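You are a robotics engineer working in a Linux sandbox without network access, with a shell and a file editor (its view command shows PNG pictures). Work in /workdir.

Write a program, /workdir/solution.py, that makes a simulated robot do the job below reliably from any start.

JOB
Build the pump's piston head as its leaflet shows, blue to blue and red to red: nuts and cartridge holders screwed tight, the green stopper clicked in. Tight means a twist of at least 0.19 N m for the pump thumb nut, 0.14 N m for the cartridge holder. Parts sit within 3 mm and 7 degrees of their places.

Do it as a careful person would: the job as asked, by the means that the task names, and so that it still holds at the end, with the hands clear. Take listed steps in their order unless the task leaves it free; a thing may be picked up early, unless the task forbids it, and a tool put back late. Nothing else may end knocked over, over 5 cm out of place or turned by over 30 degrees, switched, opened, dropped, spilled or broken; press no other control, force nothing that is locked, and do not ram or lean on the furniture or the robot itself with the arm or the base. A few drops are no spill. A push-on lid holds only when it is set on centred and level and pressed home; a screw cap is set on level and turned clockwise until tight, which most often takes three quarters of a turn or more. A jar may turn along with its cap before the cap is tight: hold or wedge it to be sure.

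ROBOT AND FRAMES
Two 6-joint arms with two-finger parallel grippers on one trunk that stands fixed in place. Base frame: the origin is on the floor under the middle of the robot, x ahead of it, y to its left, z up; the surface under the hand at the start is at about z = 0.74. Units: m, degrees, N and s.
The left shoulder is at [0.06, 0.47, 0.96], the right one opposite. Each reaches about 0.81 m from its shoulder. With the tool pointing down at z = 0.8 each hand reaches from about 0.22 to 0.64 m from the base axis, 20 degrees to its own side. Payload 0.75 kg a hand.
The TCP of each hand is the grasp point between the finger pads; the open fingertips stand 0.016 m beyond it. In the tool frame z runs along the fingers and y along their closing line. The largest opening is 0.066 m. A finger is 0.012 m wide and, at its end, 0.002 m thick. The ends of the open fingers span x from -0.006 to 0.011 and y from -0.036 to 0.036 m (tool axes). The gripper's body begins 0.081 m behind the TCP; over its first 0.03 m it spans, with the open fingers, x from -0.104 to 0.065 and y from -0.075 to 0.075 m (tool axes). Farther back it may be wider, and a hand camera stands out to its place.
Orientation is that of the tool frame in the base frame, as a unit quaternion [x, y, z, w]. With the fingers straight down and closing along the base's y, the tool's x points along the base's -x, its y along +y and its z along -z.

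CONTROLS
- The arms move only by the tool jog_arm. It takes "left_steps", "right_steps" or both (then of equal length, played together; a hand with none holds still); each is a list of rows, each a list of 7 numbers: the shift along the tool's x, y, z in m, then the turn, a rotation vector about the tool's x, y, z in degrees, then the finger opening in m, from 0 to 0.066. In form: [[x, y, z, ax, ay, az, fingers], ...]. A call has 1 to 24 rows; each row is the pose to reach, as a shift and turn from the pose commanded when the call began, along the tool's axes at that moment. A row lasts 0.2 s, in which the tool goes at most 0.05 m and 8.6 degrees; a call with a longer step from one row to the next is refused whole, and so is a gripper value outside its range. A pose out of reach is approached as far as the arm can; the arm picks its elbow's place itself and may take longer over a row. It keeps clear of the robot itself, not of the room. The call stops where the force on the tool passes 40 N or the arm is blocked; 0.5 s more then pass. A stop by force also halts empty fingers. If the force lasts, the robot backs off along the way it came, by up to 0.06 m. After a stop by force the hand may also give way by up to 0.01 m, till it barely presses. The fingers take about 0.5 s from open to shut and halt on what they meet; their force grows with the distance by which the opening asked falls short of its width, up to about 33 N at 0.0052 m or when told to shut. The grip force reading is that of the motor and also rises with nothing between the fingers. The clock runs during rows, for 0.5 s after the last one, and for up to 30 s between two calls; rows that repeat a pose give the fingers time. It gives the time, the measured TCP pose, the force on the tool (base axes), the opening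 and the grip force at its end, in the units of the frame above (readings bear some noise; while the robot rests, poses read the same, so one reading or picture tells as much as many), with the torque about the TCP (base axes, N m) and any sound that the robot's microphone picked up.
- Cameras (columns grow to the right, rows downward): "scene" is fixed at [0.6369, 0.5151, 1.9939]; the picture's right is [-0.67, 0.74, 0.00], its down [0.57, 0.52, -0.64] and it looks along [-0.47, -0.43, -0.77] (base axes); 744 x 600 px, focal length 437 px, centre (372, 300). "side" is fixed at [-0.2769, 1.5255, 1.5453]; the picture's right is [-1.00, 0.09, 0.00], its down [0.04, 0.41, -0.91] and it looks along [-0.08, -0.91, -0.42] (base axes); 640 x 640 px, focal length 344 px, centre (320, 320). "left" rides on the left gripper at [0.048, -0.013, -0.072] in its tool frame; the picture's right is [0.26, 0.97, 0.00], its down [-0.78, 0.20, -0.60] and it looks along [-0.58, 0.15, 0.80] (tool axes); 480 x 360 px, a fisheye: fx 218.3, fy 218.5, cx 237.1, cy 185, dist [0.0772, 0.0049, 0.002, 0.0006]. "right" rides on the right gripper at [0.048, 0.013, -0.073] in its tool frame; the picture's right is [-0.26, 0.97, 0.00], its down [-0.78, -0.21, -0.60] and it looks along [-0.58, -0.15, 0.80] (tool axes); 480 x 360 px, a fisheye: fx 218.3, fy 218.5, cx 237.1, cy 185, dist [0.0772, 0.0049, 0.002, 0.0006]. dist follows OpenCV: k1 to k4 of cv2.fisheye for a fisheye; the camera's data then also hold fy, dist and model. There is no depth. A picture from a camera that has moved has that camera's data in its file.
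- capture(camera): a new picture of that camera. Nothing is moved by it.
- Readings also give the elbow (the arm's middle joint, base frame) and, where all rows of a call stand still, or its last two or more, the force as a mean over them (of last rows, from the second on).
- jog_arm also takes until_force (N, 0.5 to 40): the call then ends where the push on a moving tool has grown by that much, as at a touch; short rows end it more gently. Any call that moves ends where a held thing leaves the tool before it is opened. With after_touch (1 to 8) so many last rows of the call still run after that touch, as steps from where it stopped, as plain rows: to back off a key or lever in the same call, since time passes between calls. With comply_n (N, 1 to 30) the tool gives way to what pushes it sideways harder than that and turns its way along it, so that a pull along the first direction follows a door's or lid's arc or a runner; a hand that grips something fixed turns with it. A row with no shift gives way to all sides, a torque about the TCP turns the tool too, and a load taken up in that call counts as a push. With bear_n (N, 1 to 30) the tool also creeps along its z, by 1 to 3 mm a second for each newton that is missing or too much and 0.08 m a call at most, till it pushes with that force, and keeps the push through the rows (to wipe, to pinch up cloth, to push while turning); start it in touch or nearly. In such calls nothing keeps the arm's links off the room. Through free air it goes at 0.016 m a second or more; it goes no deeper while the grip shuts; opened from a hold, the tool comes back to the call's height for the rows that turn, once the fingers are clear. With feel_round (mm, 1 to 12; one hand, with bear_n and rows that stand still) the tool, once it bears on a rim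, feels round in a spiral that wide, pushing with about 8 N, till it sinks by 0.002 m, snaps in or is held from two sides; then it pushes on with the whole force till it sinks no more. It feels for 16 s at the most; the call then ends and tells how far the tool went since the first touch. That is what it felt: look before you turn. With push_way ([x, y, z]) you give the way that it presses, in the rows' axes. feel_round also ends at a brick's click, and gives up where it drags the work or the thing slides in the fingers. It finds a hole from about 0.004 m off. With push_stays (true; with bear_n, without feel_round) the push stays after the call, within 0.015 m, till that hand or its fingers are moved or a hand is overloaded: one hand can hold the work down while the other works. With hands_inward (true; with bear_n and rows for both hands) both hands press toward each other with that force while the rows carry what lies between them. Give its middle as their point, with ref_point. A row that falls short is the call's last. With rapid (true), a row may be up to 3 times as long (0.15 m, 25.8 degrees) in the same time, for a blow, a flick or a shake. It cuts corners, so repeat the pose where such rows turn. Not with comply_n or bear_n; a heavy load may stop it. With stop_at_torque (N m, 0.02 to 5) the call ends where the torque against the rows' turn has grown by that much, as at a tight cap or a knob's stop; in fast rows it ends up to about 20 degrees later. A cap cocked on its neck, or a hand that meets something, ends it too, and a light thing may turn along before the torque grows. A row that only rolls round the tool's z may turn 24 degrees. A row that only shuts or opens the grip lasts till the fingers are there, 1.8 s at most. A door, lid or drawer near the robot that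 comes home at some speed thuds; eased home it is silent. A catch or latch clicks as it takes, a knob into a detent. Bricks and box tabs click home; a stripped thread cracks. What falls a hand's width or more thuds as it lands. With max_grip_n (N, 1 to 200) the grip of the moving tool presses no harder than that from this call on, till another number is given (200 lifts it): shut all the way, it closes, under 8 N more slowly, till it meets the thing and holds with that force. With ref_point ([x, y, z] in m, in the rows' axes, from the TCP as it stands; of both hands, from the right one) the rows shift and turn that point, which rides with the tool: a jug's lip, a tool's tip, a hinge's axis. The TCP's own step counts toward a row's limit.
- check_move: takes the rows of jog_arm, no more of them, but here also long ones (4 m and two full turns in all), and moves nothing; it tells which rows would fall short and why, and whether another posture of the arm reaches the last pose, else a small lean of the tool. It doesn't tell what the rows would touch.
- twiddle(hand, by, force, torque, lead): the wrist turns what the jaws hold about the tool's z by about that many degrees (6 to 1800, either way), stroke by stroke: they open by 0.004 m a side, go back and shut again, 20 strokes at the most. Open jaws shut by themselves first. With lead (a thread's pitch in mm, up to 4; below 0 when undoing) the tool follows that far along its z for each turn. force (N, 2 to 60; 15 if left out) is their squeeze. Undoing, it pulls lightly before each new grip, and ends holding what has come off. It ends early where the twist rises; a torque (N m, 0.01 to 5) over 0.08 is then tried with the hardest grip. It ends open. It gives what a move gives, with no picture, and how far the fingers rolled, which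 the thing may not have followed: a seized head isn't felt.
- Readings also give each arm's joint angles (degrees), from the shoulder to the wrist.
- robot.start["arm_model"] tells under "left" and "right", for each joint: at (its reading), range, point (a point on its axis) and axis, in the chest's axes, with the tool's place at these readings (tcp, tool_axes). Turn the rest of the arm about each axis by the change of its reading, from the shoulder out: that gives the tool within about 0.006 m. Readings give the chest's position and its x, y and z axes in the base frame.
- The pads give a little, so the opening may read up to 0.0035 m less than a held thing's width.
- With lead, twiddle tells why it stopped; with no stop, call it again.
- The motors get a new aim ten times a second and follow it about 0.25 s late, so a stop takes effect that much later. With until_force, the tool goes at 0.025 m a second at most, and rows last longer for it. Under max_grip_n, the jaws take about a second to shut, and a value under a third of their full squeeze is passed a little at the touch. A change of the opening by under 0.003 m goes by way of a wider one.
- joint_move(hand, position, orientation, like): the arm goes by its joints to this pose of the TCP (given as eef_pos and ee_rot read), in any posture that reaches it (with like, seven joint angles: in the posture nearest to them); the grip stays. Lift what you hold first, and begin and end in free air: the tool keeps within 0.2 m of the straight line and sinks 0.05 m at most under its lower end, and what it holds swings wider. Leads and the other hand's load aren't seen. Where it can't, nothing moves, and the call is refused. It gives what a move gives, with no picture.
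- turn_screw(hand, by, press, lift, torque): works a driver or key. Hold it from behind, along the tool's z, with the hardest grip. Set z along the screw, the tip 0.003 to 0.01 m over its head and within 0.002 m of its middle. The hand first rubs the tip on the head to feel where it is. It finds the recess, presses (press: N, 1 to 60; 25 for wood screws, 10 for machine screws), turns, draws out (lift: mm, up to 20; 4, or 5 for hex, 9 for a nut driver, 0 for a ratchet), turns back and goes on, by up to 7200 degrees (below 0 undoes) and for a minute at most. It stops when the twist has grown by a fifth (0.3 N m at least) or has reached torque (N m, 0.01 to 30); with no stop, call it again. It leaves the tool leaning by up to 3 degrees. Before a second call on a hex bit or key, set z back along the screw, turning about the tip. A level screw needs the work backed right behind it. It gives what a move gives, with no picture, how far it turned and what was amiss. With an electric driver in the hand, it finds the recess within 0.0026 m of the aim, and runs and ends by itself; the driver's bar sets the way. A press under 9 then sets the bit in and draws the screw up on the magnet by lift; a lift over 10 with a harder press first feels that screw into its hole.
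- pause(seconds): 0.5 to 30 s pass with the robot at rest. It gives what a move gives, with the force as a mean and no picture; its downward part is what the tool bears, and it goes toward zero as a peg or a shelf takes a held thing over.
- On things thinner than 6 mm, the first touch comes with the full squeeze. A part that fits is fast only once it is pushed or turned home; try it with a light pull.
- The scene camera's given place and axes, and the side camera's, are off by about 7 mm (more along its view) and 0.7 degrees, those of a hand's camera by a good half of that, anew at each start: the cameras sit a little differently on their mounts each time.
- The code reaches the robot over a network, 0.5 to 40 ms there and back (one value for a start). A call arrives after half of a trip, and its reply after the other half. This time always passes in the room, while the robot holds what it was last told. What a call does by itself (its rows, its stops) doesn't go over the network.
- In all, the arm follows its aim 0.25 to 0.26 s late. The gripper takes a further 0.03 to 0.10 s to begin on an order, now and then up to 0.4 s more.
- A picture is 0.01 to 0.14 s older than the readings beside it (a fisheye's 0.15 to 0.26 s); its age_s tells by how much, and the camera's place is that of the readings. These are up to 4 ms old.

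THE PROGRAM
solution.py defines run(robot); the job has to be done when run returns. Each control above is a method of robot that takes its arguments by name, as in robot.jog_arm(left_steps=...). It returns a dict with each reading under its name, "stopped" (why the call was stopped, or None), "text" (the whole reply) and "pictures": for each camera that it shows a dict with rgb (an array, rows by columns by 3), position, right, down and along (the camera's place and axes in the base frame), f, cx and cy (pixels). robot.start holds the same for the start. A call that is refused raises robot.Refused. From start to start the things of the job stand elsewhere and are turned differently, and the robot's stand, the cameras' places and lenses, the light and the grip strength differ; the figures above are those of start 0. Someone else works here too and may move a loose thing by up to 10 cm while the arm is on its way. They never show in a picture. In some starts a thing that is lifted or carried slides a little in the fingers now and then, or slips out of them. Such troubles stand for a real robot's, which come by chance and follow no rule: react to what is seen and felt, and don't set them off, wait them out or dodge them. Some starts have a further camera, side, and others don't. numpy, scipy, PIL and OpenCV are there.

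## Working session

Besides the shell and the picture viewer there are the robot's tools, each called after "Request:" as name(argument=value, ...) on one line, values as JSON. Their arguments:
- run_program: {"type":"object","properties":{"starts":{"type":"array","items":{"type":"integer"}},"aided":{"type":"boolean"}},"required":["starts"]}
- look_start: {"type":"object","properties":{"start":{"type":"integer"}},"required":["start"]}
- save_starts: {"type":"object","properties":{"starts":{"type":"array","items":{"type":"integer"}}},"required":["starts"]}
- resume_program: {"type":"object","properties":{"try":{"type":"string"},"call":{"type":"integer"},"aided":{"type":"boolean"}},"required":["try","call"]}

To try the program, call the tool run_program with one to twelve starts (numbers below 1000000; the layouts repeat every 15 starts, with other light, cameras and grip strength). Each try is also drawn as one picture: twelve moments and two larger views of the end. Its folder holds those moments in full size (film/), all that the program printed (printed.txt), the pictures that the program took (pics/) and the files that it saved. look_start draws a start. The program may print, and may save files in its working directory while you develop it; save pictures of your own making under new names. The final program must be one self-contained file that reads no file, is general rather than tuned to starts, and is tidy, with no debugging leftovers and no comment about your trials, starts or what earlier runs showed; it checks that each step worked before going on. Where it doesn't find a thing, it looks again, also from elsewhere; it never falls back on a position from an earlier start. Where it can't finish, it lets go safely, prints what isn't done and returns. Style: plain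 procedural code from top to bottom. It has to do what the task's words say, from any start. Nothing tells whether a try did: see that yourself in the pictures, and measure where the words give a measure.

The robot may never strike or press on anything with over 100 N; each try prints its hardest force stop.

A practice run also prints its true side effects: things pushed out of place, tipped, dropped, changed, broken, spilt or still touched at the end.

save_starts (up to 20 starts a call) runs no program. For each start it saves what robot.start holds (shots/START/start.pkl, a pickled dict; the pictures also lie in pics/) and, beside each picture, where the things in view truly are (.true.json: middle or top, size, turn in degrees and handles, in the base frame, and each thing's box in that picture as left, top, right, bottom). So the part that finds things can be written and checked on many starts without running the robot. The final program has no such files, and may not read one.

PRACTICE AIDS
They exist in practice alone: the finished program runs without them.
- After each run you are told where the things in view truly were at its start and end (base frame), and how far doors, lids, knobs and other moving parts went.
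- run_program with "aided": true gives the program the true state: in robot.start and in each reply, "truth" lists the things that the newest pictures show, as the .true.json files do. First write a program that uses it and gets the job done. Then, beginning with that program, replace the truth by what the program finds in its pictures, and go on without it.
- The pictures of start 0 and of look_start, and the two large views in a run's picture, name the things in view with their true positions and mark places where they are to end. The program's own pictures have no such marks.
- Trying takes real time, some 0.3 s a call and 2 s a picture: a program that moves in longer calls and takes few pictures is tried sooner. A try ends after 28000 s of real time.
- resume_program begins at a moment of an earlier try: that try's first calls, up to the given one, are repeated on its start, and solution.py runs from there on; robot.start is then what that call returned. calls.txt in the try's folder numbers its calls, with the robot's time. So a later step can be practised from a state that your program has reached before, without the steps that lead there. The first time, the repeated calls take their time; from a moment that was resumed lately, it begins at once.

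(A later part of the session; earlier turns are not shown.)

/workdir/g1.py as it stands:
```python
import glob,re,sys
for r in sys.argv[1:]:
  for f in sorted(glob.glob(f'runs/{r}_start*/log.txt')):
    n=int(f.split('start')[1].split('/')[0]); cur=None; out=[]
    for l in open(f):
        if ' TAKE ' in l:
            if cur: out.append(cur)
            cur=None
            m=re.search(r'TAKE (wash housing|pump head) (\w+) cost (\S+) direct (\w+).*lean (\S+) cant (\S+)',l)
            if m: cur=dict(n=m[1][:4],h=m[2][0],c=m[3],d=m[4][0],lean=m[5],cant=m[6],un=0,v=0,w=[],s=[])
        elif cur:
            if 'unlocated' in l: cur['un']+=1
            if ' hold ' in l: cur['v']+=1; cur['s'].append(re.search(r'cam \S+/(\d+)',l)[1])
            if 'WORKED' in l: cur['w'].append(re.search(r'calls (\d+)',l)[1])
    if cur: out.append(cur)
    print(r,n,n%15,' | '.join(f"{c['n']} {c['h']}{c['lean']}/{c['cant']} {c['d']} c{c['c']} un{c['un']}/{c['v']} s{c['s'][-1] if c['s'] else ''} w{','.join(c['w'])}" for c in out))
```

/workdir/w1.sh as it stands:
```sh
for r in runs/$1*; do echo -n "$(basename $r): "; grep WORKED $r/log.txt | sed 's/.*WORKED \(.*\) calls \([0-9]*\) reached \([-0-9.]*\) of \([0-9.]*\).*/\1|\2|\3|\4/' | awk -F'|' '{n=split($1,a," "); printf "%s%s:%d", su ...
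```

Request:
run_program(starts=[150,151,152,153,154,155,156,157,159,160,163,164])

```text
start 150: the program ran to its end; ended at 1214 s after 656 calls; force stops 0; side effects: none; picture: runs/028_start150/film.png
truly, at the start (base frame, m): pump piston middle [0.44, 0.3, 0.78], turned -90.0 degrees; guide bush middle [0.261, 0.045, 0.746], turned -16.0 degrees; wash seal middle [0.455, 0.216, 0.75], turned 18.0 degrees; piston seal middle [0.394, 0.378, 0.744], turned -123.0 degrees; pump piston middle [0.44, 0.25, 0.78], turned -90.0 degrees; guide bush middle [0.265, -0.129, 0.746], turned -71.0 degrees; wash seal middle [0.488, 0.273, 0.75], turned -81.0 degrees; piston seal middle [0.311, 0.185, 0.75], turned 64.0 degrees; wash housing middle [0.54, 0.225, 0.761], turned -90.0 degrees; pump head middle [0.54, -0.225, 0.767], turned -90.0 degrees; inlet check cartridge middle [0.342, -0.278, 0.762], turned -88.0 degrees; outlet check cartridge middle [0.335, -0.313, 0.762], turned 106.0 degrees; pump thumb nut middle [0.398, 0.227, 0.754], turned -95.0 degrees; cartridge holder middle [0.41, -0.06, 0.765], turned 156.0 degrees; pump thumb nut middle [0.405, -0.296, 0.754], turned 25.0 degrees; cartridge holder middle [0.325, -0.232, 0.765], turned -51.0 degrees
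truly, at the end (base frame, m): wash housing middle [0.505, -0.001, 0.811], turned -90.0 degrees; pump head middle [0.506, -0.001, 0.847], turned -90.0 degrees; outlet check cartridge middle [0.505, -0.026, 0.866], turned 43.0 degrees; pump thumb nut middle [0.506, 0.062, 0.868], turned -178.0 degrees; cartridge holder middle [0.506, 0.024, 0.879], turned 171.0 degrees; pump thumb nut middle [0.505, -0.064, 0.868], turned 15.0 degrees; cartridge holder middle [0.506, -0.026, 0.879], turned -106.0 degrees; purge stopper middle [0.506, -0.001, 0.882], turned 38.0 degrees
Looking again, as a move was stopped in row 8 (left hand): the held thing left the tool; the commanded pose is now the measured one.
Looking again, as the thumb nut is not where it was expected.
The piston head is built.

start 151: the program ran to its end; ended at 1204 s after 605 calls; force stops 0; side effects: none; picture: runs/028_start151/film.png
truly, at the start (base frame, m): pump piston middle [0.44, 0.3, 0.78], turned -90.0 degrees; guide bush middle [0.358, 0.211, 0.752], turned -160.0 degrees; wash seal middle [0.487, 0.312, 0.75], turned 11.0 degrees; piston seal middle [0.359, 0.139, 0.75], turned 139.0 degrees; pump piston middle [0.44, 0.25, 0.78], turned -90.0 degrees; guide bush middle [0.59, -0.086, 0.752], turned -100.0 degrees; wash seal middle [0.478, 0.199, 0.75], turned 52.0 degrees; piston seal middle [0.368, 0.081, 0.75], turned 46.0 degrees; wash housing middle [0.552, 0.261, 0.761], turned 81.0 degrees; pump head middle [0.54, -0.225, 0.767], turned -90.0 degrees; inlet check cartridge middle [0.462, -0.141, 0.762], turned 63.0 degrees; outlet check cartridge middle [0.322, 0.054, 0.762], turned 21.0 degrees; pump thumb nut middle [0.559, 0.149, 0.754], turned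 70.0 degrees; cartridge holder middle [0.273, -0.117, 0.759], turned -117.0 degrees; pump thumb nut middle [0.281, 0.141, 0.748], turned -137.0 degrees; cartridge holder middle [0.406, -0.237, 0.765], turned -13.0 degrees
truly, at the end (base frame, m): pump piston middle [0.506, -0.025, 0.808], turned -63.0 degrees; guide bush middle [0.506, 0.025, 0.806], turned -151.0 degrees; wash seal middle [0.506, -0.025, 0.816], turned -59.0 degrees; piston seal middle [0.505, -0.025, 0.83], turned -165.0 degrees; pump piston middle [0.506, 0.025, 0.808], turned -117.0 degrees; guide bush middle [0.506, -0.025, 0.806], turned -74.0 degrees; wash seal middle [0.506, 0.025, 0.816], turned 29.0 degrees; piston seal middle [0.505, 0.025, 0.83], turned 50.0 degrees; wash housing middle [0.505, 0.0, 0.811], turned 90.0 degrees; pump head middle [0.505, 0.0, 0.847], turned -90.0 degrees; inlet check cartridge middle [0.505, 0.025, 0.866], turned 99.0 degrees; outlet check cartridge middle [0.506, -0.025, 0.866], turned 17.0 degrees; pump thumb nut middle [0.506, 0.063, 0.868], turned -13.0 degrees; cartridge holder middle [0.505, 0.025, 0.879], turned -73.0 degrees; pump thumb nut middle [0.505, -0.063, 0.868], turned -49.0 degrees; cartridge holder middle [0.505, -0.025, 0.879], turned 47.0 degrees
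Looking again, as a move was stopped in row 6 (left hand): the held thing left the tool; the commanded pose is now the measured one.
The piston head is built.

start 152: the program ran to its end; ended at 1240 s after 697 calls; force stops 0; side effects: none; picture: runs/028_start152/film.png
truly, at the start (base frame, m): pump piston middle [0.49, 0.4, 0.78], turned -90.0 degrees; guide bush middle [0.401, 0.378, 0.752], turned 53.0 degrees; wash seal middle [0.331, 0.289, 0.744], turned 12.0 degrees; piston seal middle [0.308, 0.008, 0.744], turned 41.0 degrees; pump piston middle [0.49, 0.35, 0.78], turned -90.0 degrees; guide bush middle [0.313, 0.24, 0.746], turned -9.0 degrees; wash seal middle [0.639, 0.346, 0.75], turned -137.0 degrees; piston seal middle [0.313, 0.364, 0.744], turned 170.0 degrees; wash housing middle [0.577, 0.336, 0.761], turned 89.0 degrees; pump head middle [0.582, -0.172, 0.767], turned -137.0 degrees; inlet check cartridge middle [0.499, -0.298, 0.756], turned -47.0 degrees; outlet check cartridge middle [0.474, -0.226, 0.762], turned -146.0 degrees; pump thumb nut middle [0.403, 0.314, 0.754], turned 125.0 degrees; cartridge holder middle [0.409, -0.124, 0.765], turned -15.0 degrees; pump thumb nut middle [0.36, -0.008, 0.754], turned 169.0 degrees; cartridge holder middle [0.416, 0.054, 0.765], turned 149.0 degrees
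truly, at the end (base frame, m): pump piston middle [0.556, 0.074, 0.808], turned -97.0 degrees; guide bush middle [0.556, 0.124, 0.806], turned 46.0 degrees; pump piston middle [0.556, 0.124, 0.808], turned -166.0 degrees; guide bush middle [0.556, 0.074, 0.806], turned -89.0 degrees; wash housing middle [0.556, 0.099, 0.811], turned 90.0 degrees; pump head middle [0.555, 0.099, 0.847], turned -90.0 degrees; outlet check cartridge middle [0.555, 0.074, 0.866], turned -102.0 degrees; pump thumb nut middle [0.556, 0.036, 0.868], turned 108.0 degrees; cartridge holder middle [0.555, 0.074, 0.879], turned -24.0 degrees; pump thumb nut middle [0.556, 0.162, 0.868], turned 165.0 degrees; cartridge holder middle [0.555, 0.124, 0.879], turned 166.0 degrees; purge stopper middle [0.555, 0.099, 0.882], turned 124.0 degrees
The piston head is built.

start 153: the program ran to its end; ended at 1331 s after 719 calls; force stops 0; side effects: none; picture: runs/028_start153/film.png
truly, at the start (base frame, m): pump piston middle [0.49, 0.35, 0.78], turned -90.0 degrees; guide bush middle [0.425, 0.178, 0.752], turned -14.0 degrees; wash seal middle [0.307, 0.148, 0.744], turned -7.0 degrees; piston seal middle [0.43, 0.276, 0.75], turned -153.0 degrees; pump piston middle [0.49, 0.3, 0.78], turned -90.0 degrees; guide bush middle [0.381, -0.137, 0.752], turned -91.0 degrees; wash seal middle [0.391, 0.46, 0.744], turned -13.0 degrees; piston seal middle [0.412, 0.119, 0.75], turned 165.0 degrees; wash housing middle [0.528, 0.474, 0.755], turned 5.0 degrees; pump head middle [0.589, -0.144, 0.767], turned -105.0 degrees; inlet check cartridge middle [0.397, -0.204, 0.762], turned -146.0 degrees; outlet check cartridge middle [0.447, 0.097, 0.762], turned 126.0 degrees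; pump thumb nut middle [0.31, 0.201, 0.748], turned -10.0 degrees; cartridge holder middle [0.444, -0.106, 0.765], turned 149.0 degrees; pump thumb nut middle [0.617, 0.205, 0.754], turned 95.0 degrees; cartridge holder middle [0.445, -0.378, 0.759], turned 144.0 degrees
truly, at the end (base frame, m): pump piston middle [0.556, 0.025, 0.808], turned -74.0 degrees; pump piston middle [0.556, 0.075, 0.808], turned -97.0 degrees; wash housing middle [0.556, 0.05, 0.811], turned -90.0 degrees; pump head middle [0.556, 0.05, 0.847], turned -90.0 degrees; pump thumb nut middle [0.556, -0.013, 0.868], turned 79.0 degrees; cartridge holder middle [0.556, 0.075, 0.879], turned 169.0 degrees; pump thumb nut middle [0.556, 0.113, 0.868], turned 55.0 degrees; cartridge holder middle [0.556, 0.025, 0.879], turned -81.0 degrees; purge stopper middle [0.556, 0.05, 0.882], turned 127.0 degrees
Looking again, as a move was stopped in row 3 (left hand): the held thing left the tool; the commanded pose is now the measured one.
The piston head is built.

start 154: the program ran to its end; ended at 1346 s after 851 calls; force stops 0; side effects: none; picture: runs/028_start154/film.png
truly, at the start (base frame, m): pump piston middle [0.44, 0.3, 0.78], turned -90.0 degrees; guide bush middle [0.326, 0.002, 0.752], turned 173.0 degrees; wash seal middle [0.388, 0.331, 0.75], turned -169.0 degrees; piston seal middle [0.43, 0.137, 0.75], turned 106.0 degrees; pump piston middle [0.44, 0.25, 0.78], turned -90.0 degrees; guide bush middle [0.267, 0.152, 0.746], turned 169.0 degrees; wash seal middle [0.317, 0.088, 0.75], turned 130.0 degrees; piston seal middle [0.399, 0.382, 0.744], turned -60.0 degrees; wash housing middle [0.575, 0.19, 0.761], turned 85.0 degrees; pump head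 middle [0.54, -0.225, 0.767], turned -90.0 degrees; inlet check cartridge middle [0.358, 0.048, 0.762], turned 104.0 degrees; outlet check cartridge middle [0.417, -0.019, 0.762], turned -177.0 degrees; pump thumb nut middle [0.266, -0.024, 0.748], turned -27.0 degrees; cartridge holder middle [0.262, 0.072, 0.759], turned -10.0 degrees; pump thumb nut middle [0.595, 0.066, 0.754], turned 68.0 degrees; cartridge holder middle [0.342, -0.328, 0.765], turned 76.0 degrees
truly, at the end (base frame, m): wash housing middle [0.505, 0.0, 0.811], turned 90.0 degrees; pump head middle [0.505, -0.001, 0.847], turned -90.0 degrees; pump thumb nut middle [0.505, 0.062, 0.868], turned 37.0 degrees; cartridge holder middle [0.505, 0.024, 0.879], turned 55.0 degrees; pump thumb nut middle [0.505, -0.064, 0.868], turned 68.0 degrees; cartridge holder middle [0.505, -0.025, 0.884], turned 11.0 degrees; purge stopper middle [0.6, -0.272, 0.776], turned 114.0 degrees
Looking again, as the left hand doesn't hold the guide bush.
Looking again, as the right arm has no free way.
Looking again, as the right arm has no free way.
Looking again, as the right arm has no free way.
Looking again, as the right arm has no free way.
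Looking again, as the right arm has no free way.
Looking again, as the right arm has no free way.
Looking again, as the right arm has no free way.
Gave up, as the right arm has no free way. Not done: cartridge holder, stopper.

start 155: the program ran to its end; ended at 1273 s after 612 calls; force stops 0; side effects: none; picture: runs/028_start155/film.png
truly, at the start (base frame, m): pump piston middle [0.49, 0.3, 0.78], turned -90.0 degrees; guide bush middle [0.401, 0.128, 0.752], turned 27.0 degrees; wash seal middle [0.426, 0.329, 0.75], turned -80.0 degrees; piston seal middle [0.37, 0.325, 0.75], turned -46.0 degrees; pump piston middle [0.49, 0.25, 0.78], turned -90.0 degrees; guide bush middle [0.323, 0.152, 0.746], turned -3.0 degrees; wash seal middle [0.454, 0.084, 0.75], turned 56.0 degrees; piston seal middle [0.532, 0.26, 0.75], turned 66.0 degrees; wash housing middle [0.59, 0.225, 0.761], turned -90.0 degrees; pump head middle [0.59, -0.225, 0.767], turned -90.0 degrees; inlet check cartridge middle [0.444, 0.011, 0.762], turned 16.0 degrees; outlet check cartridge middle [0.445, -0.094, 0.762], turned 117.0 degrees; pump thumb nut middle [0.328, -0.024, 0.748], turned -82.0 degrees; cartridge holder middle [0.393, -0.053, 0.765], turned -122.0 degrees; pump thumb nut middle [0.437, -0.294, 0.754], turned 42.0 degrees; cartridge holder middle [0.39, -0.103, 0.765], turned -29.0 degrees
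truly, at the end (base frame, m): wash housing middle [0.555, 0.0, 0.811], turned -90.0 degrees; pump head middle [0.556, 0.0, 0.847], turned -90.0 degrees; outlet check cartridge middle [0.556, -0.026, 0.866], turned 150.0 degrees; pump thumb nut middle [0.556, 0.062, 0.868], turned -140.0 degrees; cartridge holder middle [0.556, 0.025, 0.879], turned -116.0 degrees; pump thumb nut middle [0.556, -0.064, 0.868], turned -12.0 degrees; cartridge holder middle [0.556, -0.025, 0.879], turned -75.0 degrees; purge stopper middle [0.556, 0.0, 0.882], turned -38.0 degrees
The piston head is built.

start 156: the program ran to its end; ended at 1906 s after 1101 calls; force stops 0; side effects: none; picture: runs/028_start156/film.png
truly, at the start (base frame, m): pump piston middle [0.54, 0.2, 0.78], turned -90.0 degrees; guide bush middle [0.415, 0.04, 0.752], turned 42.0 degrees; wash seal middle [0.546, 0.101, 0.75], turned 148.0 degrees; piston seal middle [0.455, -0.015, 0.75], turned -102.0 degrees; pump piston middle [0.54, 0.15, 0.78], turned -90.0 degrees; guide bush middle [0.521, 0.327, 0.746], turned 159.0 degrees; wash seal middle [0.524, 0.046, 0.75], turned 115.0 degrees; wash housing middle [0.64, 0.125, 0.761], turned -90.0 degrees; pump head middle [0.631, -0.31, 0.767], turned -47.0 degrees; inlet check cartridge middle [0.357, -0.036, 0.756], turned 102.0 degrees; outlet check cartridge middle [0.444, -0.183, 0.762], turned -25.0 degrees; pump thumb nut middle [0.429, -0.276, 0.754], turned 153.0 degrees; cartridge holder middle [0.747, -0.365, 0.759], turned 155.0 degrees; pump thumb nut middle [0.413, -0.132, 0.754], turned -113.0 degrees; cartridge holder middle [0.492, -0.301, 0.765], turned 59.0 degrees; purge stopper middle [0.508, -0.5,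 0.77], turned -120.0 degrees
truly, at the end (base frame, m): wash housing middle [0.606, -0.098, 0.811], turned -90.0 degrees; pump head middle [0.606, -0.098, 0.847], turned -90.0 degrees; pump thumb nut middle [0.607, -0.161, 0.868], turned 160.0 degrees; cartridge holder middle [0.606, -0.073, 0.879], turned -166.0 degrees; pump thumb nut middle [0.607, -0.035, 0.868], turned -111.0 degrees; cartridge holder middle [0.607, -0.123, 0.879], turned 105.0 degrees; purge stopper middle [0.606, -0.098, 0.882], turned 8.0 degrees
Looking again, as a move was stopped in row 2 (left hand): the held thing left the tool; the commanded pose is now the measured one.
Looking again, as a move was stopped in row 3 (right hand): the held thing left the tool; the commanded pose is now the measured one.
Looking again, as a move was stopped in row 2 (left hand): the held thing left the tool; the commanded pose is now the measured one.
Looking again, as a move was stopped in row 3 (right hand): the held thing left the tool; the commanded pose is now the measured one.
The piston head is built.

start 157: the program ran to its end; ended at 1089 s after 551 calls; force stops 0; side effects: none; picture: runs/028_start157/film.png
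truly, at the start (base frame, m): pump piston middle [0.44, 0.3, 0.78], turned -90.0 degrees; guide bush middle [0.335, 0.198, 0.752], turned -161.0 degrees; wash seal middle [0.485, 0.291, 0.75], turned -125.0 degrees; piston seal middle [0.275, -0.125, 0.744], turned 62.0 degrees; pump piston middle [0.44, 0.25, 0.78], turned -90.0 degrees; guide bush middle [0.384, 0.264, 0.752], turned 158.0 degrees; wash seal middle [0.48, 0.16, 0.75], turned 163.0 degrees; piston seal middle [0.326, 0.299, 0.75], turned -83.0 degrees; wash housing middle [0.555, 0.198, 0.761], turned 94.0 degrees; pump head middle [0.512, -0.189, 0.767], turned 113.0 degrees; inlet check cartridge middle [0.384, -0.104, 0.762], turned 170.0 degrees; outlet check cartridge middle [0.281, -0.07, 0.756], turned 121.0 degrees; pump thumb nut middle [0.284, -0.227, 0.751], turned -3.0 degrees; cartridge holder middle [0.313, -0.02, 0.765], turned -113.0 degrees; pump thumb nut middle [0.285, 0.126, 0.75], turned -75.0 degrees; cartridge holder middle [0.366, -0.047, 0.765], turned -21.0 degrees
truly, at the end (base frame, m): pump piston middle [0.507, -0.025, 0.808], turned -68.0 degrees; pump piston middle [0.507, 0.025, 0.808], turned -117.0 degrees; wash housing middle [0.506, -0.001, 0.811], turned 90.0 degrees; pump head middle [0.507, 0.0, 0.847], turned -90.0 degrees; outlet check cartridge middle [0.506, -0.025, 0.866], turned 78.0 degrees; pump thumb nut middle [0.507, -0.063, 0.868], turned -160.0 degrees; cartridge holder middle [0.507, -0.025, 0.879], turned -108.0 degrees; pump thumb nut middle [0.507, 0.063, 0.868], turned 45.0 degrees; cartridge holder middle [0.507, 0.025, 0.879], turned -6.0 degrees; purge stopper middle [0.507, 0.0, 0.882], turned -22.0 degrees
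The piston head is built.

start 159: the program ran to its end; ended at 1056 s after 542 calls; force stops 0; side effects: none; picture: runs/028_start159/film.png
truly, at the start (base frame, m): pump piston middle [0.44, 0.25, 0.78], turned -90.0 degrees; guide bush middle [0.324, -0.042, 0.752], turned -18.0 degrees; wash seal middle [0.505, 0.221, 0.75], turned 79.0 degrees; piston seal middle [0.349, 0.164, 0.75], turned 83.0 degrees; pump piston middle [0.44, 0.2, 0.78], turned -90.0 degrees; guide bush middle [0.418, -0.171, 0.752], turned 93.0 degrees; wash seal middle [0.31, 0.275, 0.75], turned 117.0 degrees; piston seal middle [0.425, -0.027, 0.75], turned 105.0 degrees; wash housing middle [0.521, 0.101, 0.761], turned -1.0 degrees; pump head middle [0.54, -0.275, 0.767], turned -90.0 degrees; inlet check cartridge middle [0.264, -0.103, 0.756], turned -6.0 degrees; outlet check cartridge middle [0.463, -0.17, 0.762], turned -179.0 degrees; pump thumb nut middle [0.327, -0.257, 0.754], turned -18.0 degrees; cartridge holder middle [0.376, -0.094, 0.765], turned -74.0 degrees; pump thumb nut middle [0.375, -0.372, 0.754], turned 165.0 degrees; cartridge holder middle [0.404, -0.215, 0.765], turned -70.0 degrees
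truly, at the end (base frame, m): pump piston middle [0.506, -0.075, 0.808], turned 171.0 degrees; pump piston middle [0.506, -0.025, 0.808], turned -150.0 degrees; wash housing middle [0.505, -0.05, 0.811], turned -90.0 degrees; pump head middle [0.506, -0.05, 0.847], turned -90.0 degrees; outlet check cartridge middle [0.506, -0.075, 0.866], turned -139.0 degrees; pump thumb nut middle [0.505, 0.013, 0.868], turned -120.0 degrees; cartridge holder middle [0.506, -0.025, 0.879], turned -99.0 degrees; pump thumb nut middle [0.506, -0.113, 0.868], turned 114.0 degrees; cartridge holder middle [0.506, -0.075, 0.879], turned -45.0 degrees
The piston head is built.

start 160: the program ran to its end; ended at 1315 s after 617 calls; force stops 0; side effects: none; picture: runs/028_start160/film.png
truly, at the start (base frame, m): pump piston middle [0.49, 0.3, 0.78], turned -90.0 degrees; guide bush middle [0.365, -0.001, 0.752], turned -118.0 degrees; wash seal middle [0.397, 0.249, 0.75], turned 85.0 degrees; piston seal middle [0.633, 0.397, 0.744], turned 40.0 degrees; pump piston middle [0.49, 0.25, 0.78], turned -90.0 degrees; guide bush middle [0.313, -0.174, 0.746], turned 135.0 degrees; wash seal middle [0.52, 0.176, 0.75], turned 77.0 degrees; piston seal middle [0.412, 0.385, 0.744], turned 109.0 degrees; wash housing middle [0.59, 0.225, 0.761], turned -90.0 degrees; pump head middle [0.59, -0.225, 0.767], turned -90.0 degrees; inlet check cartridge middle [0.358, -0.242, 0.762], turned -29.0 degrees; outlet check cartridge middle [0.717, -0.262, 0.756], turned 17.0 degrees; pump thumb nut middle [0.408, 0.199, 0.754], turned 10.0 degrees; cartridge holder middle [0.382, -0.111, 0.765], turned -70.0 degrees; pump thumb nut middle [0.365, 0.297, 0.754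], turned -81.0 degrees; cartridge holder middle [0.464, -0.269, 0.765], turned 135.0 degrees
truly, at the end (base frame, m): wash housing middle [0.556, 0.0, 0.811], turned -90.0 degrees; pump head middle [0.557, 0.0, 0.847], turned -90.0 degrees; outlet check cartridge middle [0.557, -0.025, 0.866], turned 56.0 degrees; pump thumb nut middle [0.556, 0.063, 0.868], turned -76.0 degrees; cartridge holder middle [0.557, 0.025, 0.879], turned -51.0 degrees; pump thumb nut middle [0.556, -0.063, 0.868], turned -38.0 degrees; cartridge holder middle [0.557, -0.025, 0.879], turned 80.0 degrees; purge stopper middle [0.557, 0.0, 0.882], turned 90.0 degrees
The piston head is built.

start 163: the program ran to its end; ended at 1195 s after 598 calls; force stops 0; side effects: none; picture: runs/028_start163/film.png
truly, at the start (base frame, m): pump piston middle [0.49, 0.25, 0.78], turned -90.0 degrees; guide bush middle [0.387, 0.021, 0.752], turned -151.0 degrees; wash seal middle [0.375, 0.252, 0.75], turned 36.0 degrees; piston seal middle [0.563, 0.282, 0.75], turned -62.0 degrees; pump piston middle [0.49, 0.2, 0.78], turned -90.0 degrees; guide bush middle [0.449, 0.104, 0.752], turned -59.0 degrees; wash seal middle [0.521, 0.359, 0.744], turned -104.0 degrees; piston seal middle [0.361, 0.1, 0.75], turned 71.0 degrees; wash housing middle [0.59, 0.175, 0.761], turned -90.0 degrees; pump head middle [0.59, -0.275, 0.767], turned -90.0 degrees; inlet check cartridge middle [0.418, -0.285, 0.762], turned 104.0 degrees; outlet check cartridge middle [0.43, -0.325, 0.762], turned 106.0 degrees; pump thumb nut middle [0.325, -0.194, 0.748], turned 4.0 degrees; cartridge holder middle [0.378, -0.308, 0.765], turned -76.0 degrees; pump thumb nut middle [0.647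, -0.201, 0.754], turned 179.0 degrees; cartridge holder middle [0.37, -0.242, 0.765], turned -114.0 degrees
truly, at the end (base frame, m): pump piston middle [0.556, -0.075, 0.808], turned 171.0 degrees; guide bush middle [0.557, -0.025, 0.806], turned 152.0 degrees; pump piston middle [0.556, -0.024, 0.808], turned -155.0 degrees; guide bush middle [0.556, -0.075, 0.806], turned -122.0 degrees; wash housing middle [0.556, -0.049, 0.811], turned 90.0 degrees; pump head middle [0.556, -0.05, 0.847], turned -90.0 degrees; inlet check cartridge middle [0.557, -0.025, 0.866], turned -146.0 degrees; outlet check cartridge middle [0.557, -0.075, 0.866], turned 169.0 degrees; pump thumb nut middle [0.556, -0.113, 0.868], turned 2.0 degrees; cartridge holder middle [0.557, -0.075, 0.879], turned -14.0 degrees; pump thumb nut middle [0.556, 0.013, 0.868], turned 158.0 degrees; cartridge holder middle [0.556, -0.025, 0.879], turned -38.0 degrees; purge stopper middle [0.556, -0.05, 0.882], turned 120.0 degrees
The piston head is built.

start 164: the program ran to its end; ended at 1560 s after 900 calls; force stops 0; side effects: none; picture: runs/028_start164/film.png
truly, at the start (base frame, m): pump piston middle [0.49, 0.35, 0.78], turned -90.0 degrees; guide bush middle [0.412, 0.447, 0.746], turned 44.0 degrees; wash seal middle [0.442, 0.275, 0.75], turned 141.0 degrees; piston seal middle [0.454, 0.047, 0.75], turned -119.0 degrees; pump piston middle [0.49, 0.3, 0.78], turned -90.0 degrees; guide bush middle [0.362, 0.223, 0.752], turned -153.0 degrees; piston seal middle [0.466, -0.07, 0.75], turned 2.0 degrees; wash housing middle [0.59, 0.275, 0.761], turned -90.0 degrees; pump head middle [0.58, -0.146, 0.767], turned 52.0 degrees; inlet check cartridge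 middle [0.388, -0.091, 0.762], turned 176.0 degrees; outlet check cartridge middle [0.606, -0.282, 0.762], turned -72.0 degrees; pump thumb nut middle [0.401, 0.178, 0.754], turned -173.0 degrees; cartridge holder middle [0.441, -0.262, 0.765], turned 147.0 degrees; pump thumb nut middle [0.333, -0.028, 0.75], turned -120.0 degrees; cartridge holder middle [0.33, -0.079, 0.759], turned 50.0 degrees; purge stopper middle [0.363, -0.195, 0.776], turned 49.0 degrees
truly, at the end (base frame, m): pump piston middle [0.557, 0.025, 0.808], turned -162.0 degrees; guide bush middle [0.557, 0.074, 0.806], turned -94.0 degrees; pump piston middle [0.557, 0.074, 0.808], turned -101.0 degrees; wash housing middle [0.557, 0.049, 0.811], turned -90.0 degrees; pump head middle [0.557, 0.05, 0.847], turned -90.0 degrees; pump thumb nut middle [0.556, 0.112, 0.868], turned 163.0 degrees; cartridge holder middle [0.557, 0.025, 0.879], turned 81.0 degrees; pump thumb nut middle [0.557, -0.014, 0.868], turned -139.0 degrees; cartridge holder middle [0.556, 0.075, 0.879], turned 57.0 degrees; purge stopper middle [0.557, 0.05, 0.882], turned 50.0 degrees
Looking again, as the thumb nut sits awkwardly in the fingers.
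Looking again, as the right hand doesn't hold the thumb nut.
Looking again, as the right hand doesn't hold the thumb nut.
The piston head is built.
```

```bash
cd /workdir && python3 g1.py 028; bash w1.sh 028
```

```text
028 150 0 wash l35/0 T c4.41 un0/2 s51 w8 | pump r40/0 T c3.11 un0/2 s50 w7
028 151 1 wash l35/0 T c5.29 un0/0 s w | wash l35/0 T c8.27 un0/2 s47 w8 | pump r40/0 T c3.26 un0/2 s38 w7
028 152 2 wash l30/0 T c3.95 un0/2 s57 w8 | pump r25/0 F c14.75 un0/2 s376 w | pump l35/0 T c7.72 un0/2 s54 w6
028 153 3 wash l0/0 F c12.56 un0/2 s123 w | wash l50/0 T c6.15 un0/2 s412 w7 | pump r30/0 F c11.87 un0/2 s175 w | pump l40/0 T c3.85 un0/2 s52 w8
028 154 4 wash l35/0 T c5.71 un0/2 s54 w8 | pump r5/0 F c9.90 un0/2 s262 w | pump l40/0 T c3.21 un0/2 s53 w7
028 155 5 wash l55/0 T c11.15 un0/2 s520 w9 | pump r10/0 F c16.01 un0/2 s214 w | pump r55/0 T c6.89 un0/3 s406 w13
028 156 6 wash l51/8 F c35.02 un0/3 s67 w | wash r50/0 T c10.48 un0/2 s427 w10 | pump r5/0 F c18.91 un0/2 s294 w | pump r55/0 T c7.22 un0/2 s496 w8
028 157 7 wash l35/0 T c5.05 un0/2 s47 w10 | pump r35/0 T c9.58 un0/2 s47 w7
028 159 9 wash l50/0 T c7.51 un0/2 s477 w10 | pump r25/0 T c1.90 un0/2 s60 w6
028 160 10 wash l55/0 T c11.03 un0/3 s463 w17 | pump r55/0 T c5.93 un0/3 s536 w13
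028 163 13 wash l25/0 F c15.38 un0/2 s120 w | wash r40/0 T c6.63 un0/2 s397 w10 | pump r45/0 T c4.18 un0/2 s504 w7
028 164 14 wash l50/0 T c6.32 un0/2 s443 w8 | pump r25/0 F c12.79 un0/2 s133 w | pump l40/0 T c4.00 un0/6 s55 w40
028_start150: ppi:4 ppi:5 gbu:3 gbu:3 wse:3 wse:3 who:8 pse:2 pse:3 phe:7 tnu:3 tnu:4 ica:13 oca:6 cho:1 cho:2 sst:3 
028_start151: ppi:5 ppi:4 gbu:3 gbu:4 wse:3 wse:4 who:8 pse:3 pse:3 phe:7 tnu:2 tnu:1 ica:3 oca:4 cho:13 cho:1 sst:3 
028_start152: ppi:4 ppi:4 gbu:4 gbu:3 wse:3 wse:3 who:8 pse:2 pse:2 phe:6 tnu:2 tnu:2 ica:3 oca:4 cho:16 cho:49(-1/4) cho:26 sst:3 
028_start153: ppi:5 ppi:4 gbu:3 gbu:3 wse:3 wse:3 who:7 pse:2 pse:3 phe:8 tnu:1 tnu:1 ica:60 oca:5 cho:1 cho:1 sst:5 
028_start154: ppi:5 ppi:4 gbu:3 gbu:3 wse:3 wse:3 who:8 pse:3 pse:3 phe:7 tnu:3 tnu:2 ica:3 oca:3 cho:8 cho:1 
028_start155: ppi:4 ppi:8(19/21) gbu:3 gbu:4 wse:2 wse:3 who:9 pse:3 pse:3 phe:13 tnu:2 tnu:1 ica:3 oca:4 cho:14 cho:1 sst:4 
028_start156: ppi:5 ppi:15 gbu:3 gbu:4 wse:3 wse:2 who:10 pse:2 pse:2 phe:8 tnu:1 tnu:2 ica:5 oca:4 cho:10 cho:1 sst:2 
028_start157: ppi:5 ppi:4 gbu:4 gbu:4 wse:3 wse:3 who:10 pse:3 pse:3 phe:7 tnu:1 tnu:2 ica:4 oca:4 cho:1 cho:2 sst:2 
028_start159: ppi:3 ppi:4 gbu:3 gbu:2 wse:2 wse:2 who:10 pse:2 pse:3 phe:6 tnu:3 tnu:3 ica:5 oca:5 cho:1 cho:1 sst:2 
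028_start160: ppi:4 ppi:4 gbu:2 gbu:3 wse:3 wse:3 who:17 pse:3 pse:3 phe:13 tnu:2 tnu:1 ica:4 oca:5 cho:13 cho:15 sst:3 
028_start163: ppi:10 ppi:7 gbu:3 gbu:4 wse:7 wse:3 who:10 pse:3 pse:2 phe:7 tnu:2 tnu:2 ica:4 oca:4 cho:1 cho:3 sst:2 
028_start164: ppi:4 ppi:4 gbu:3 gbu:4 wse:3 wse:3 who:8 pse:2 pse:2 phe:40 tnu:2 tnu:2 ica:4 oca:3 cho:47(-2/4) cho:17 cho:1 sst:3 
```

```bash
cd /workdir && grep -n "FIT cartridge holder -0" -A40 runs/028_start154/log.txt | grep -v TEXT | cut -c1-180 | sed 's/  */ /g' | head -42; grep "STATE" runs/028_start154/log.txt | tail -1; echo; grep -n "FIT thumb nut" -A200 runs/028_start164/log.txt | grep -E "FIT|TAKE|PRINT|hold|see |gripped|STOCK" | cut -c1-190 | sed 's/  */ /g' | head -44
```

```text
403: 948.1 FIT cartridge holder -0.03
404- 948.1 TAKE cartridge holder right cost 1.53 direct True from [-162.94 -327.49 -0.26 0.01 0. ] lean 25 cant 0 q [ 11. 20. 128. 38. 43. -129.] to [ 0. -25.]
405- 957.4 see v74 cam 0.86/282 fits 0.75/0.73 0.75/0.73 moved [-0.25 -0.66 -0.17 0.24 0.05 -0. ]
406- 959.0 glide [ 0.78 1.21 1.24 0.09 0.25 -0.01] F [0.9 0.7 3.5] w 39.5
407- 959.9 steer [ 0.66 -0.33 -0.19 -0.51 0.46 -0.26] F [-6.1 -1.8 2.7] w 39.5
408- 961.3 gripped 33 N [ 0.71 -0.39 -0.2 -0.6 0.44 -0.16] F [-7.5 -1.9 4.6] w 25.0
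409- 966.3 hold v75 cam 0.85/541 fits 0.82/0.74 0.82/0.74 0.82/0.74 moved [-1.2 -1.15 1.12 0.13 -0.21 -0.02] camjump [ 0.17 0.27 -0.09] at [ -0.13 -25.96 159.28 -0.27 -0.24
410- 968.0 glide [ 0.57 0.45 1.9 0.29 -0.2 -0.16] F [2.5 1.3 2.5] w 25.0
411- 968.0 hold v76 cam 0.80/500 fits 0.87/0.79 0.87/0.80 0.87/0.79 moved [-0.14 -0.07 0.02 -0.04 0.13 0.02] camjump [ 0.12 0.23 -0.06] at [ 0.62 -24.26 143.85 -0.07 -0.23
412- 969.0 steer [-1.37 -0.49 -1.59 -0.47 0.49 0.36] F [-11.6 -11.3 -3.4] w 25.0
413- 970.4 glide [-0.56 -0.02 -2.77 -0.04 0.07 0.3 ] F [3. 4.2 1.8] w 25.0
414- 970.4 hold v77 cam 0.78/531 fits 0.81/0.76 0.81/0.76 0.81/0.76 moved [ 0.06 -0.01 0.02 -0.03 -0.11 -0.04] camjump [-0.19 0.07 -0.34] at [ -0.71 -24.98 124.92 -0.01 0.08
415- 971.4 press [ -1.09 -25.94 118.67 0.44 0.46] F [-10.4 -11.1 -0.5] w 25.0
416- 971.4 WORKED cartridge holder calls 1 reached 3.33 of 3.70 q [46. 44. 55. -3. 56. -1.]
417- 974.6 SEATED cartridge holder v78 cam 0.81/505 fits 0.58/0.56 0.77/0.76 0.77/0.76 0.43/0.43 0.78/0.71 [-0.29 -0.15 4.67 0.18 -0.28 0. ]
418- 974.6 STROKES right 40.00 [110. -10.]
419- 978.1 PRINT Looking again, as the right arm has no free way.
420-1024.7 DRIVE [0. 0. 0. 0. 0. 0.]
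421-1024.7 GUIDE cartridge holder 6 0.76 0.66 [ -0.13 -24.99 118.73 -0.77 -0.31]
422-1024.7 STOCK missing [] stopper 0.65 [ 95 -272 0 0 0]
423-1024.7 STROKES right 40.00 [110. -10.]
424-1029.1 PRINT Looking again, as the right arm has no free way.
425-1076.0 DRIVE [0. 0. 0. 0. 0. 0.]
426-1076.0 GUIDE cartridge holder 6 0.76 0.69 [ -0.11 -24.95 118.78 -0.88 -0.26]
427-1076.0 STOCK missing [] stopper 0.66 [ 94 -272 0 0 0]
428-1076.0 STROKES right 40.00 [110. -10.]
429-1080.4 PRINT Looking again, as the right arm has no free way.
430-1126.9 DRIVE [0. 0. 0. 0. 0. 0.]
431-1126.9 GUIDE cartridge holder 6 0.75 0.68 [ -0.17 -24.96 118.89 -0.95 -0.25]
432-1126.9 STOCK missing [] stopper 0.64 [ 94 -272 0 0 0]
433-1126.9 STROKES right 40.00 [110. -10.]
434-1131.5 PRINT Looking again, as the right arm has no free way.
435-1178.5 DRIVE [0. 0. 0. 0. 0. 0.]
436-1178.5 GUIDE cartridge holder 6 0.74 0.69 [ -0.16 -24.94 118.9 -0.84 -0.22]
437-1178.5 STOCK missing [] stopper 0.66 [ 95 -272 0 0 0]
438-1178.5 STROKES right 40.00 [110. -10.]
439-1183.0 PRINT Looking again, as the right arm has no free way.
440-1230.1 DRIVE [0. 0. 0. 0. 0. 0.]
441-1230.1 GUIDE cartridge holder 6 0.75 0.63 [ -0.13 -24.98 118.7 -0.7 -0.28]
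442-1230.1 STOCK missing [] stopper 0.66 [ 94 -272 0 0 0]
443-1230.1 STROKES right 40.00 [110. -10.]
 948.1 STATE 533

220: 402.2 FIT thumb nut 0.06
221- 402.2 TAKE thumb nut left cost 0.88 direct True from [-153.82 128.25 -0.37 -0. -0.02] lean 15 cant 0 q [-41. 30. 109. 1. 26. -2.] to [ 0. 63.]
222- 406.9 see v49 cam 0.75/548 fits 0.77/0.77 0.77/0.77 moved [-0.31 -0.37 0.47 0. 0.04 0.01]
224- 409.9 gripped 28 N [ 0.53 0.51 1.63 -0.39 0.31 0.58] F [-3.3 2.1 4.5] w 25.0
225- 413.8 hold v50 cam 0.82/741 fits 0.82/0.79 0.82/0.80 0.82/0.80 moved [ 0.23 -0.51 -0.13 -1.24 0.72 -0.2 ] camjump [-0.66 -0.32 0.12] at [ -0.4 65.28 145.73 0.82 0.75]
227- 415.4 hold v51 cam 0.78/729 fits 0.82/0.80 0.82/0.80 0.82/0.80 moved [-0.05 0.07 0.06 0.57 -0.02 0.11] camjump [ 0.54 -0.32 0.36] at [ -0.24 62.93 133.08 0.05 -0.67]
280: 577.5 FIT thumb nut -0.06
281- 577.5 TAKE thumb nut right cost 2.71 direct True from [-223.77 -76.97 -5.87 -0.02 -0. ] lean 40 cant 0 q [ 73. 47. 85. -51. 55. 116.] to [ -0. -63.]
282- 586.2 see v55 cam 0.62/232 fits 0.36/0.35 0.36/0.35 moved [-3.9 0.61 0.02 -0.04 -0.04 0. ]
285- 590.1 gripped 29 N [-0.73 0.54 -2.48 -0.11 0.8 -0.15] F [-1.3 -3.5 2.3] w 23.0
286- 595.2 hold v56 cam 0.77/614 fits 0.39/0.28 0.83/0.54 0.83/0.55 moved [ 4.32 3.27 2.82 9.66 -13.21 -0.75] camjump [0.86 1.02 0.33] at [ 6.29 -60.22 146.26 -12.54 -9.21]
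287- 595.2 PRINT Looking again, as the thumb nut sits awkwardly in the fingers.
288- 599.5 hold v57 cam 0.65/257 fits 0.93/0.77 0.93/0.76 0.93/0.77 moved [-0.05 0.14 0.06 0.74 0.06 0.17] camjump [-0.18 -0.33 -0.5 ] at [-155.67 -56.91 17.59 0.37 -0.54]
290- 601.0 hold v58 cam 0.64/252 fits 0.82/0.68 0.82/0.68 0.83/0.68 moved [-0.03 0.07 -0.08 0.22 0.14 0.08] camjump [ 0.07 -0.21 0.23] at [-156.99 -60.13 4.37 0.76 0.12]
293- 606.2 see v59 cam 0.71/354 fits 0.78/0.78 0.78/0.78 moved [ 1.09 0.34 0.09 0.05 -0.05 0. ]
296- 650.5 STOCK missing [] stopper 0.49 [-191 -244 0 0 0]; inlet cartridge 0.58 [-167 -141 0 0 0]; outlet cartridge 0.60 [ 51 -332 0 0 0]; thumb nut 0.76 [-155 
297- 650.5 TAKE thumb nut right cost 1.88 direct True from [-154.74 -57.61 0.04 0. -0.01] lean 35 cant 0 q [ 47. 43. 89. 49. 25. -75.] to [ -0. -63.]
298- 658.0 see v60 cam 0.62/205 fits 0.77/0.77 0.77/0.77 moved [ 0.08 -0.71 0.69 0.04 0.28 0.08]
301- 662.0 gripped 28 N [ 0.31 1.06 -1.51 -0.02 0.76 -0.85] F [-4.5 -4.5 2.8] w 25.0
302- 666.0 hold v61 cam 0.78/641 fits 0.89/0.82 0.88/0.82 0.89/0.82 moved [ 0.6 0.68 0.99 -0.38 0.42 -0.02] camjump [ 0.26 -0.02 -0.48] at [ -0.01 -63.41 146.74 0.5 0.47]
304- 667.7 hold v62 cam 0.77/622 fits 0.85/0.75 0.85/0.76 0.85/0.75 moved [ 0.12 0. 0.05 0.13 -0.37 -0.07] camjump [0.14 0.26 0.18] at [ -0.02 -63.55 130.8 -0.19 0. ]
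343- 825.5 PRINT Looking again, as the right hand doesn't hold the thumb nut.
346- 871.4 STOCK missing [] stopper 0.51 [-192 -244 0 0 0]; inlet cartridge 0.61 [-167 -141 0 0 0]; outlet cartridge 0.62 [ 51 -332 0 0 0]; cartridge holder 0.64 
351- 892.4 PRINT Looking again, as the right hand doesn't hold the thumb nut.
354- 938.8 STOCK missing [] stopper 0.48 [-191 -244 0 0 0]; inlet cartridge 0.59 [-167 -141 0 0 0]; outlet cartridge 0.61 [ 51 -332 0 0 0]; cartridge holder 0.61 
397-1094.7 FIT inlet cartridge 0.03
398-1094.7 TAKE inlet cartridge left cost 1.99 direct True from [-166.79 -140.78 -0.34 -0.01 0.01] lean 30 cant 0 q [-60. 55. 60. -0. 35. 0.] to [ 0. 25.]
399-1106.0 see v74 cam 0.72/275 fits 0.77/0.77 0.77/0.77 moved [-0.53 0.32 0.2 0. -0.04 0.01]
404-1112.0 gripped 28 N [-1.46 1.41 -1.29 -0.35 2. 0.02] F [-3.5 5.6 3. ] w 10.6
405-1116.4 hold v75 cam 0.77/496 fits 0.72/0.72 0.70/0.70 0.72/0.72 moved [ 0.18 -0.05 0.42 -1.16 -0.05 -0.31] camjump [-0.8 -0.28 0.7 ] at [ 2.07 26.36 140.5 0.05 1.38]
407-1118.1 hold v76 cam 0.73/503 fits 0.76/0.76 0.76/0.75 0.76/0.75 moved [ 0.35 -0.06 -0.05 -0.06 -0.42 -0.01] camjump [-0.23 -0.02 -0.17] at [ 2.48 26.6 131.39 -0.46 0.66]
418-1129.2 FIT outlet cartridge -0.03
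419-1129.2 TAKE outlet cartridge right cost 4.71 direct True from [ 50.79 -331.65 -0.13 -0.08 0.01] lean 40 cant 0 q [ 10. 43. 89. 61. 28. -90.] to [ -0. -25.]
420-1137.3 see v78 cam 0.66/159 fits 0.74/0.74 0.74/0.74 moved [-0.03 -0.84 0.15 -0.04 -0.06 -0.01]
423-1141.2 gripped 28 N [ 0.07 -0.35 1.06 0.38 -0.11 0.05] F [-2.6 0.3 3.6] w 10.6
424-1145.9 hold v79 cam 0.73/459 fits 0.79/0.79 0.79/0.79 0.80/0.80 moved [-1.01 -0.45 -0.2 0.13 1.15 0.31] camjump [-1.26 0.76 0.33] at [ -4.75 -25.69 141.26 0.93 0.2 ]
426-1147.6 hold v80 cam 0.69/468 fits 0.75/0.75 0.75/0.75 0.76/0.75 moved [-0.49 -0.43 -0. -0.68 0.66 -0.03] camjump [-1.2 0.21 -0.42] at [ -2.5 -25.95 124.96 0.78 1.18]
435-1156.7 FIT cartridge holder 0.03
436-1156.7 TAKE cartridge holder left cost 0.72 direct True from [-224.42 -128.96 -6.19 -0.04 -0. ] lean 25 cant 0 q [-64. 50. 69. 3. 36. -7.] to [ 0. 25.]
437-1167.1 see v82 cam 0.65/208 fits 0.75/0.74 0.75/0.74 moved [-1.66 0.17 0.42 0.04 -0.17 0.01]
439-1170.2 gripped 28 N [ 1.23 -1.04 0.29 -0.27 -0.21 0.1 ] F [ 3.7 -5.1 9.2] w 25.0
440-1174.7 hold v83 cam 0.72/520 fits 0.77/0.53 0.77/0.53 0.77/0.53 moved [ 0.8 -0.72 -0.31 -0.02 -0.52 0.1 ] camjump [-1.26 0.32 0.48] at [ 0.07 22.16 155.83 -0.25 0.22]
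442-1176.4 hold v84 cam 0.73/523 fits 0.79/0.57 0.80/0.57 0.79/0.57 moved [ 0.04 0. -0.06 0.07 0.03 0.01] camjump [-0.91 -0.18 0.23] at [ 0.8 24.1 141.26 -0.23 0.14]
445-1178.9 hold v85 cam 0.72/526 fits 0.82/0.61 0.82/0.62 0.82/0.62 moved [-0.17 0.01 0.13 -0.09 0. -0.02] camjump [-0.24 0.1 0.07] at [ 2.12 26.8 130.8 -0. -0.11]
```

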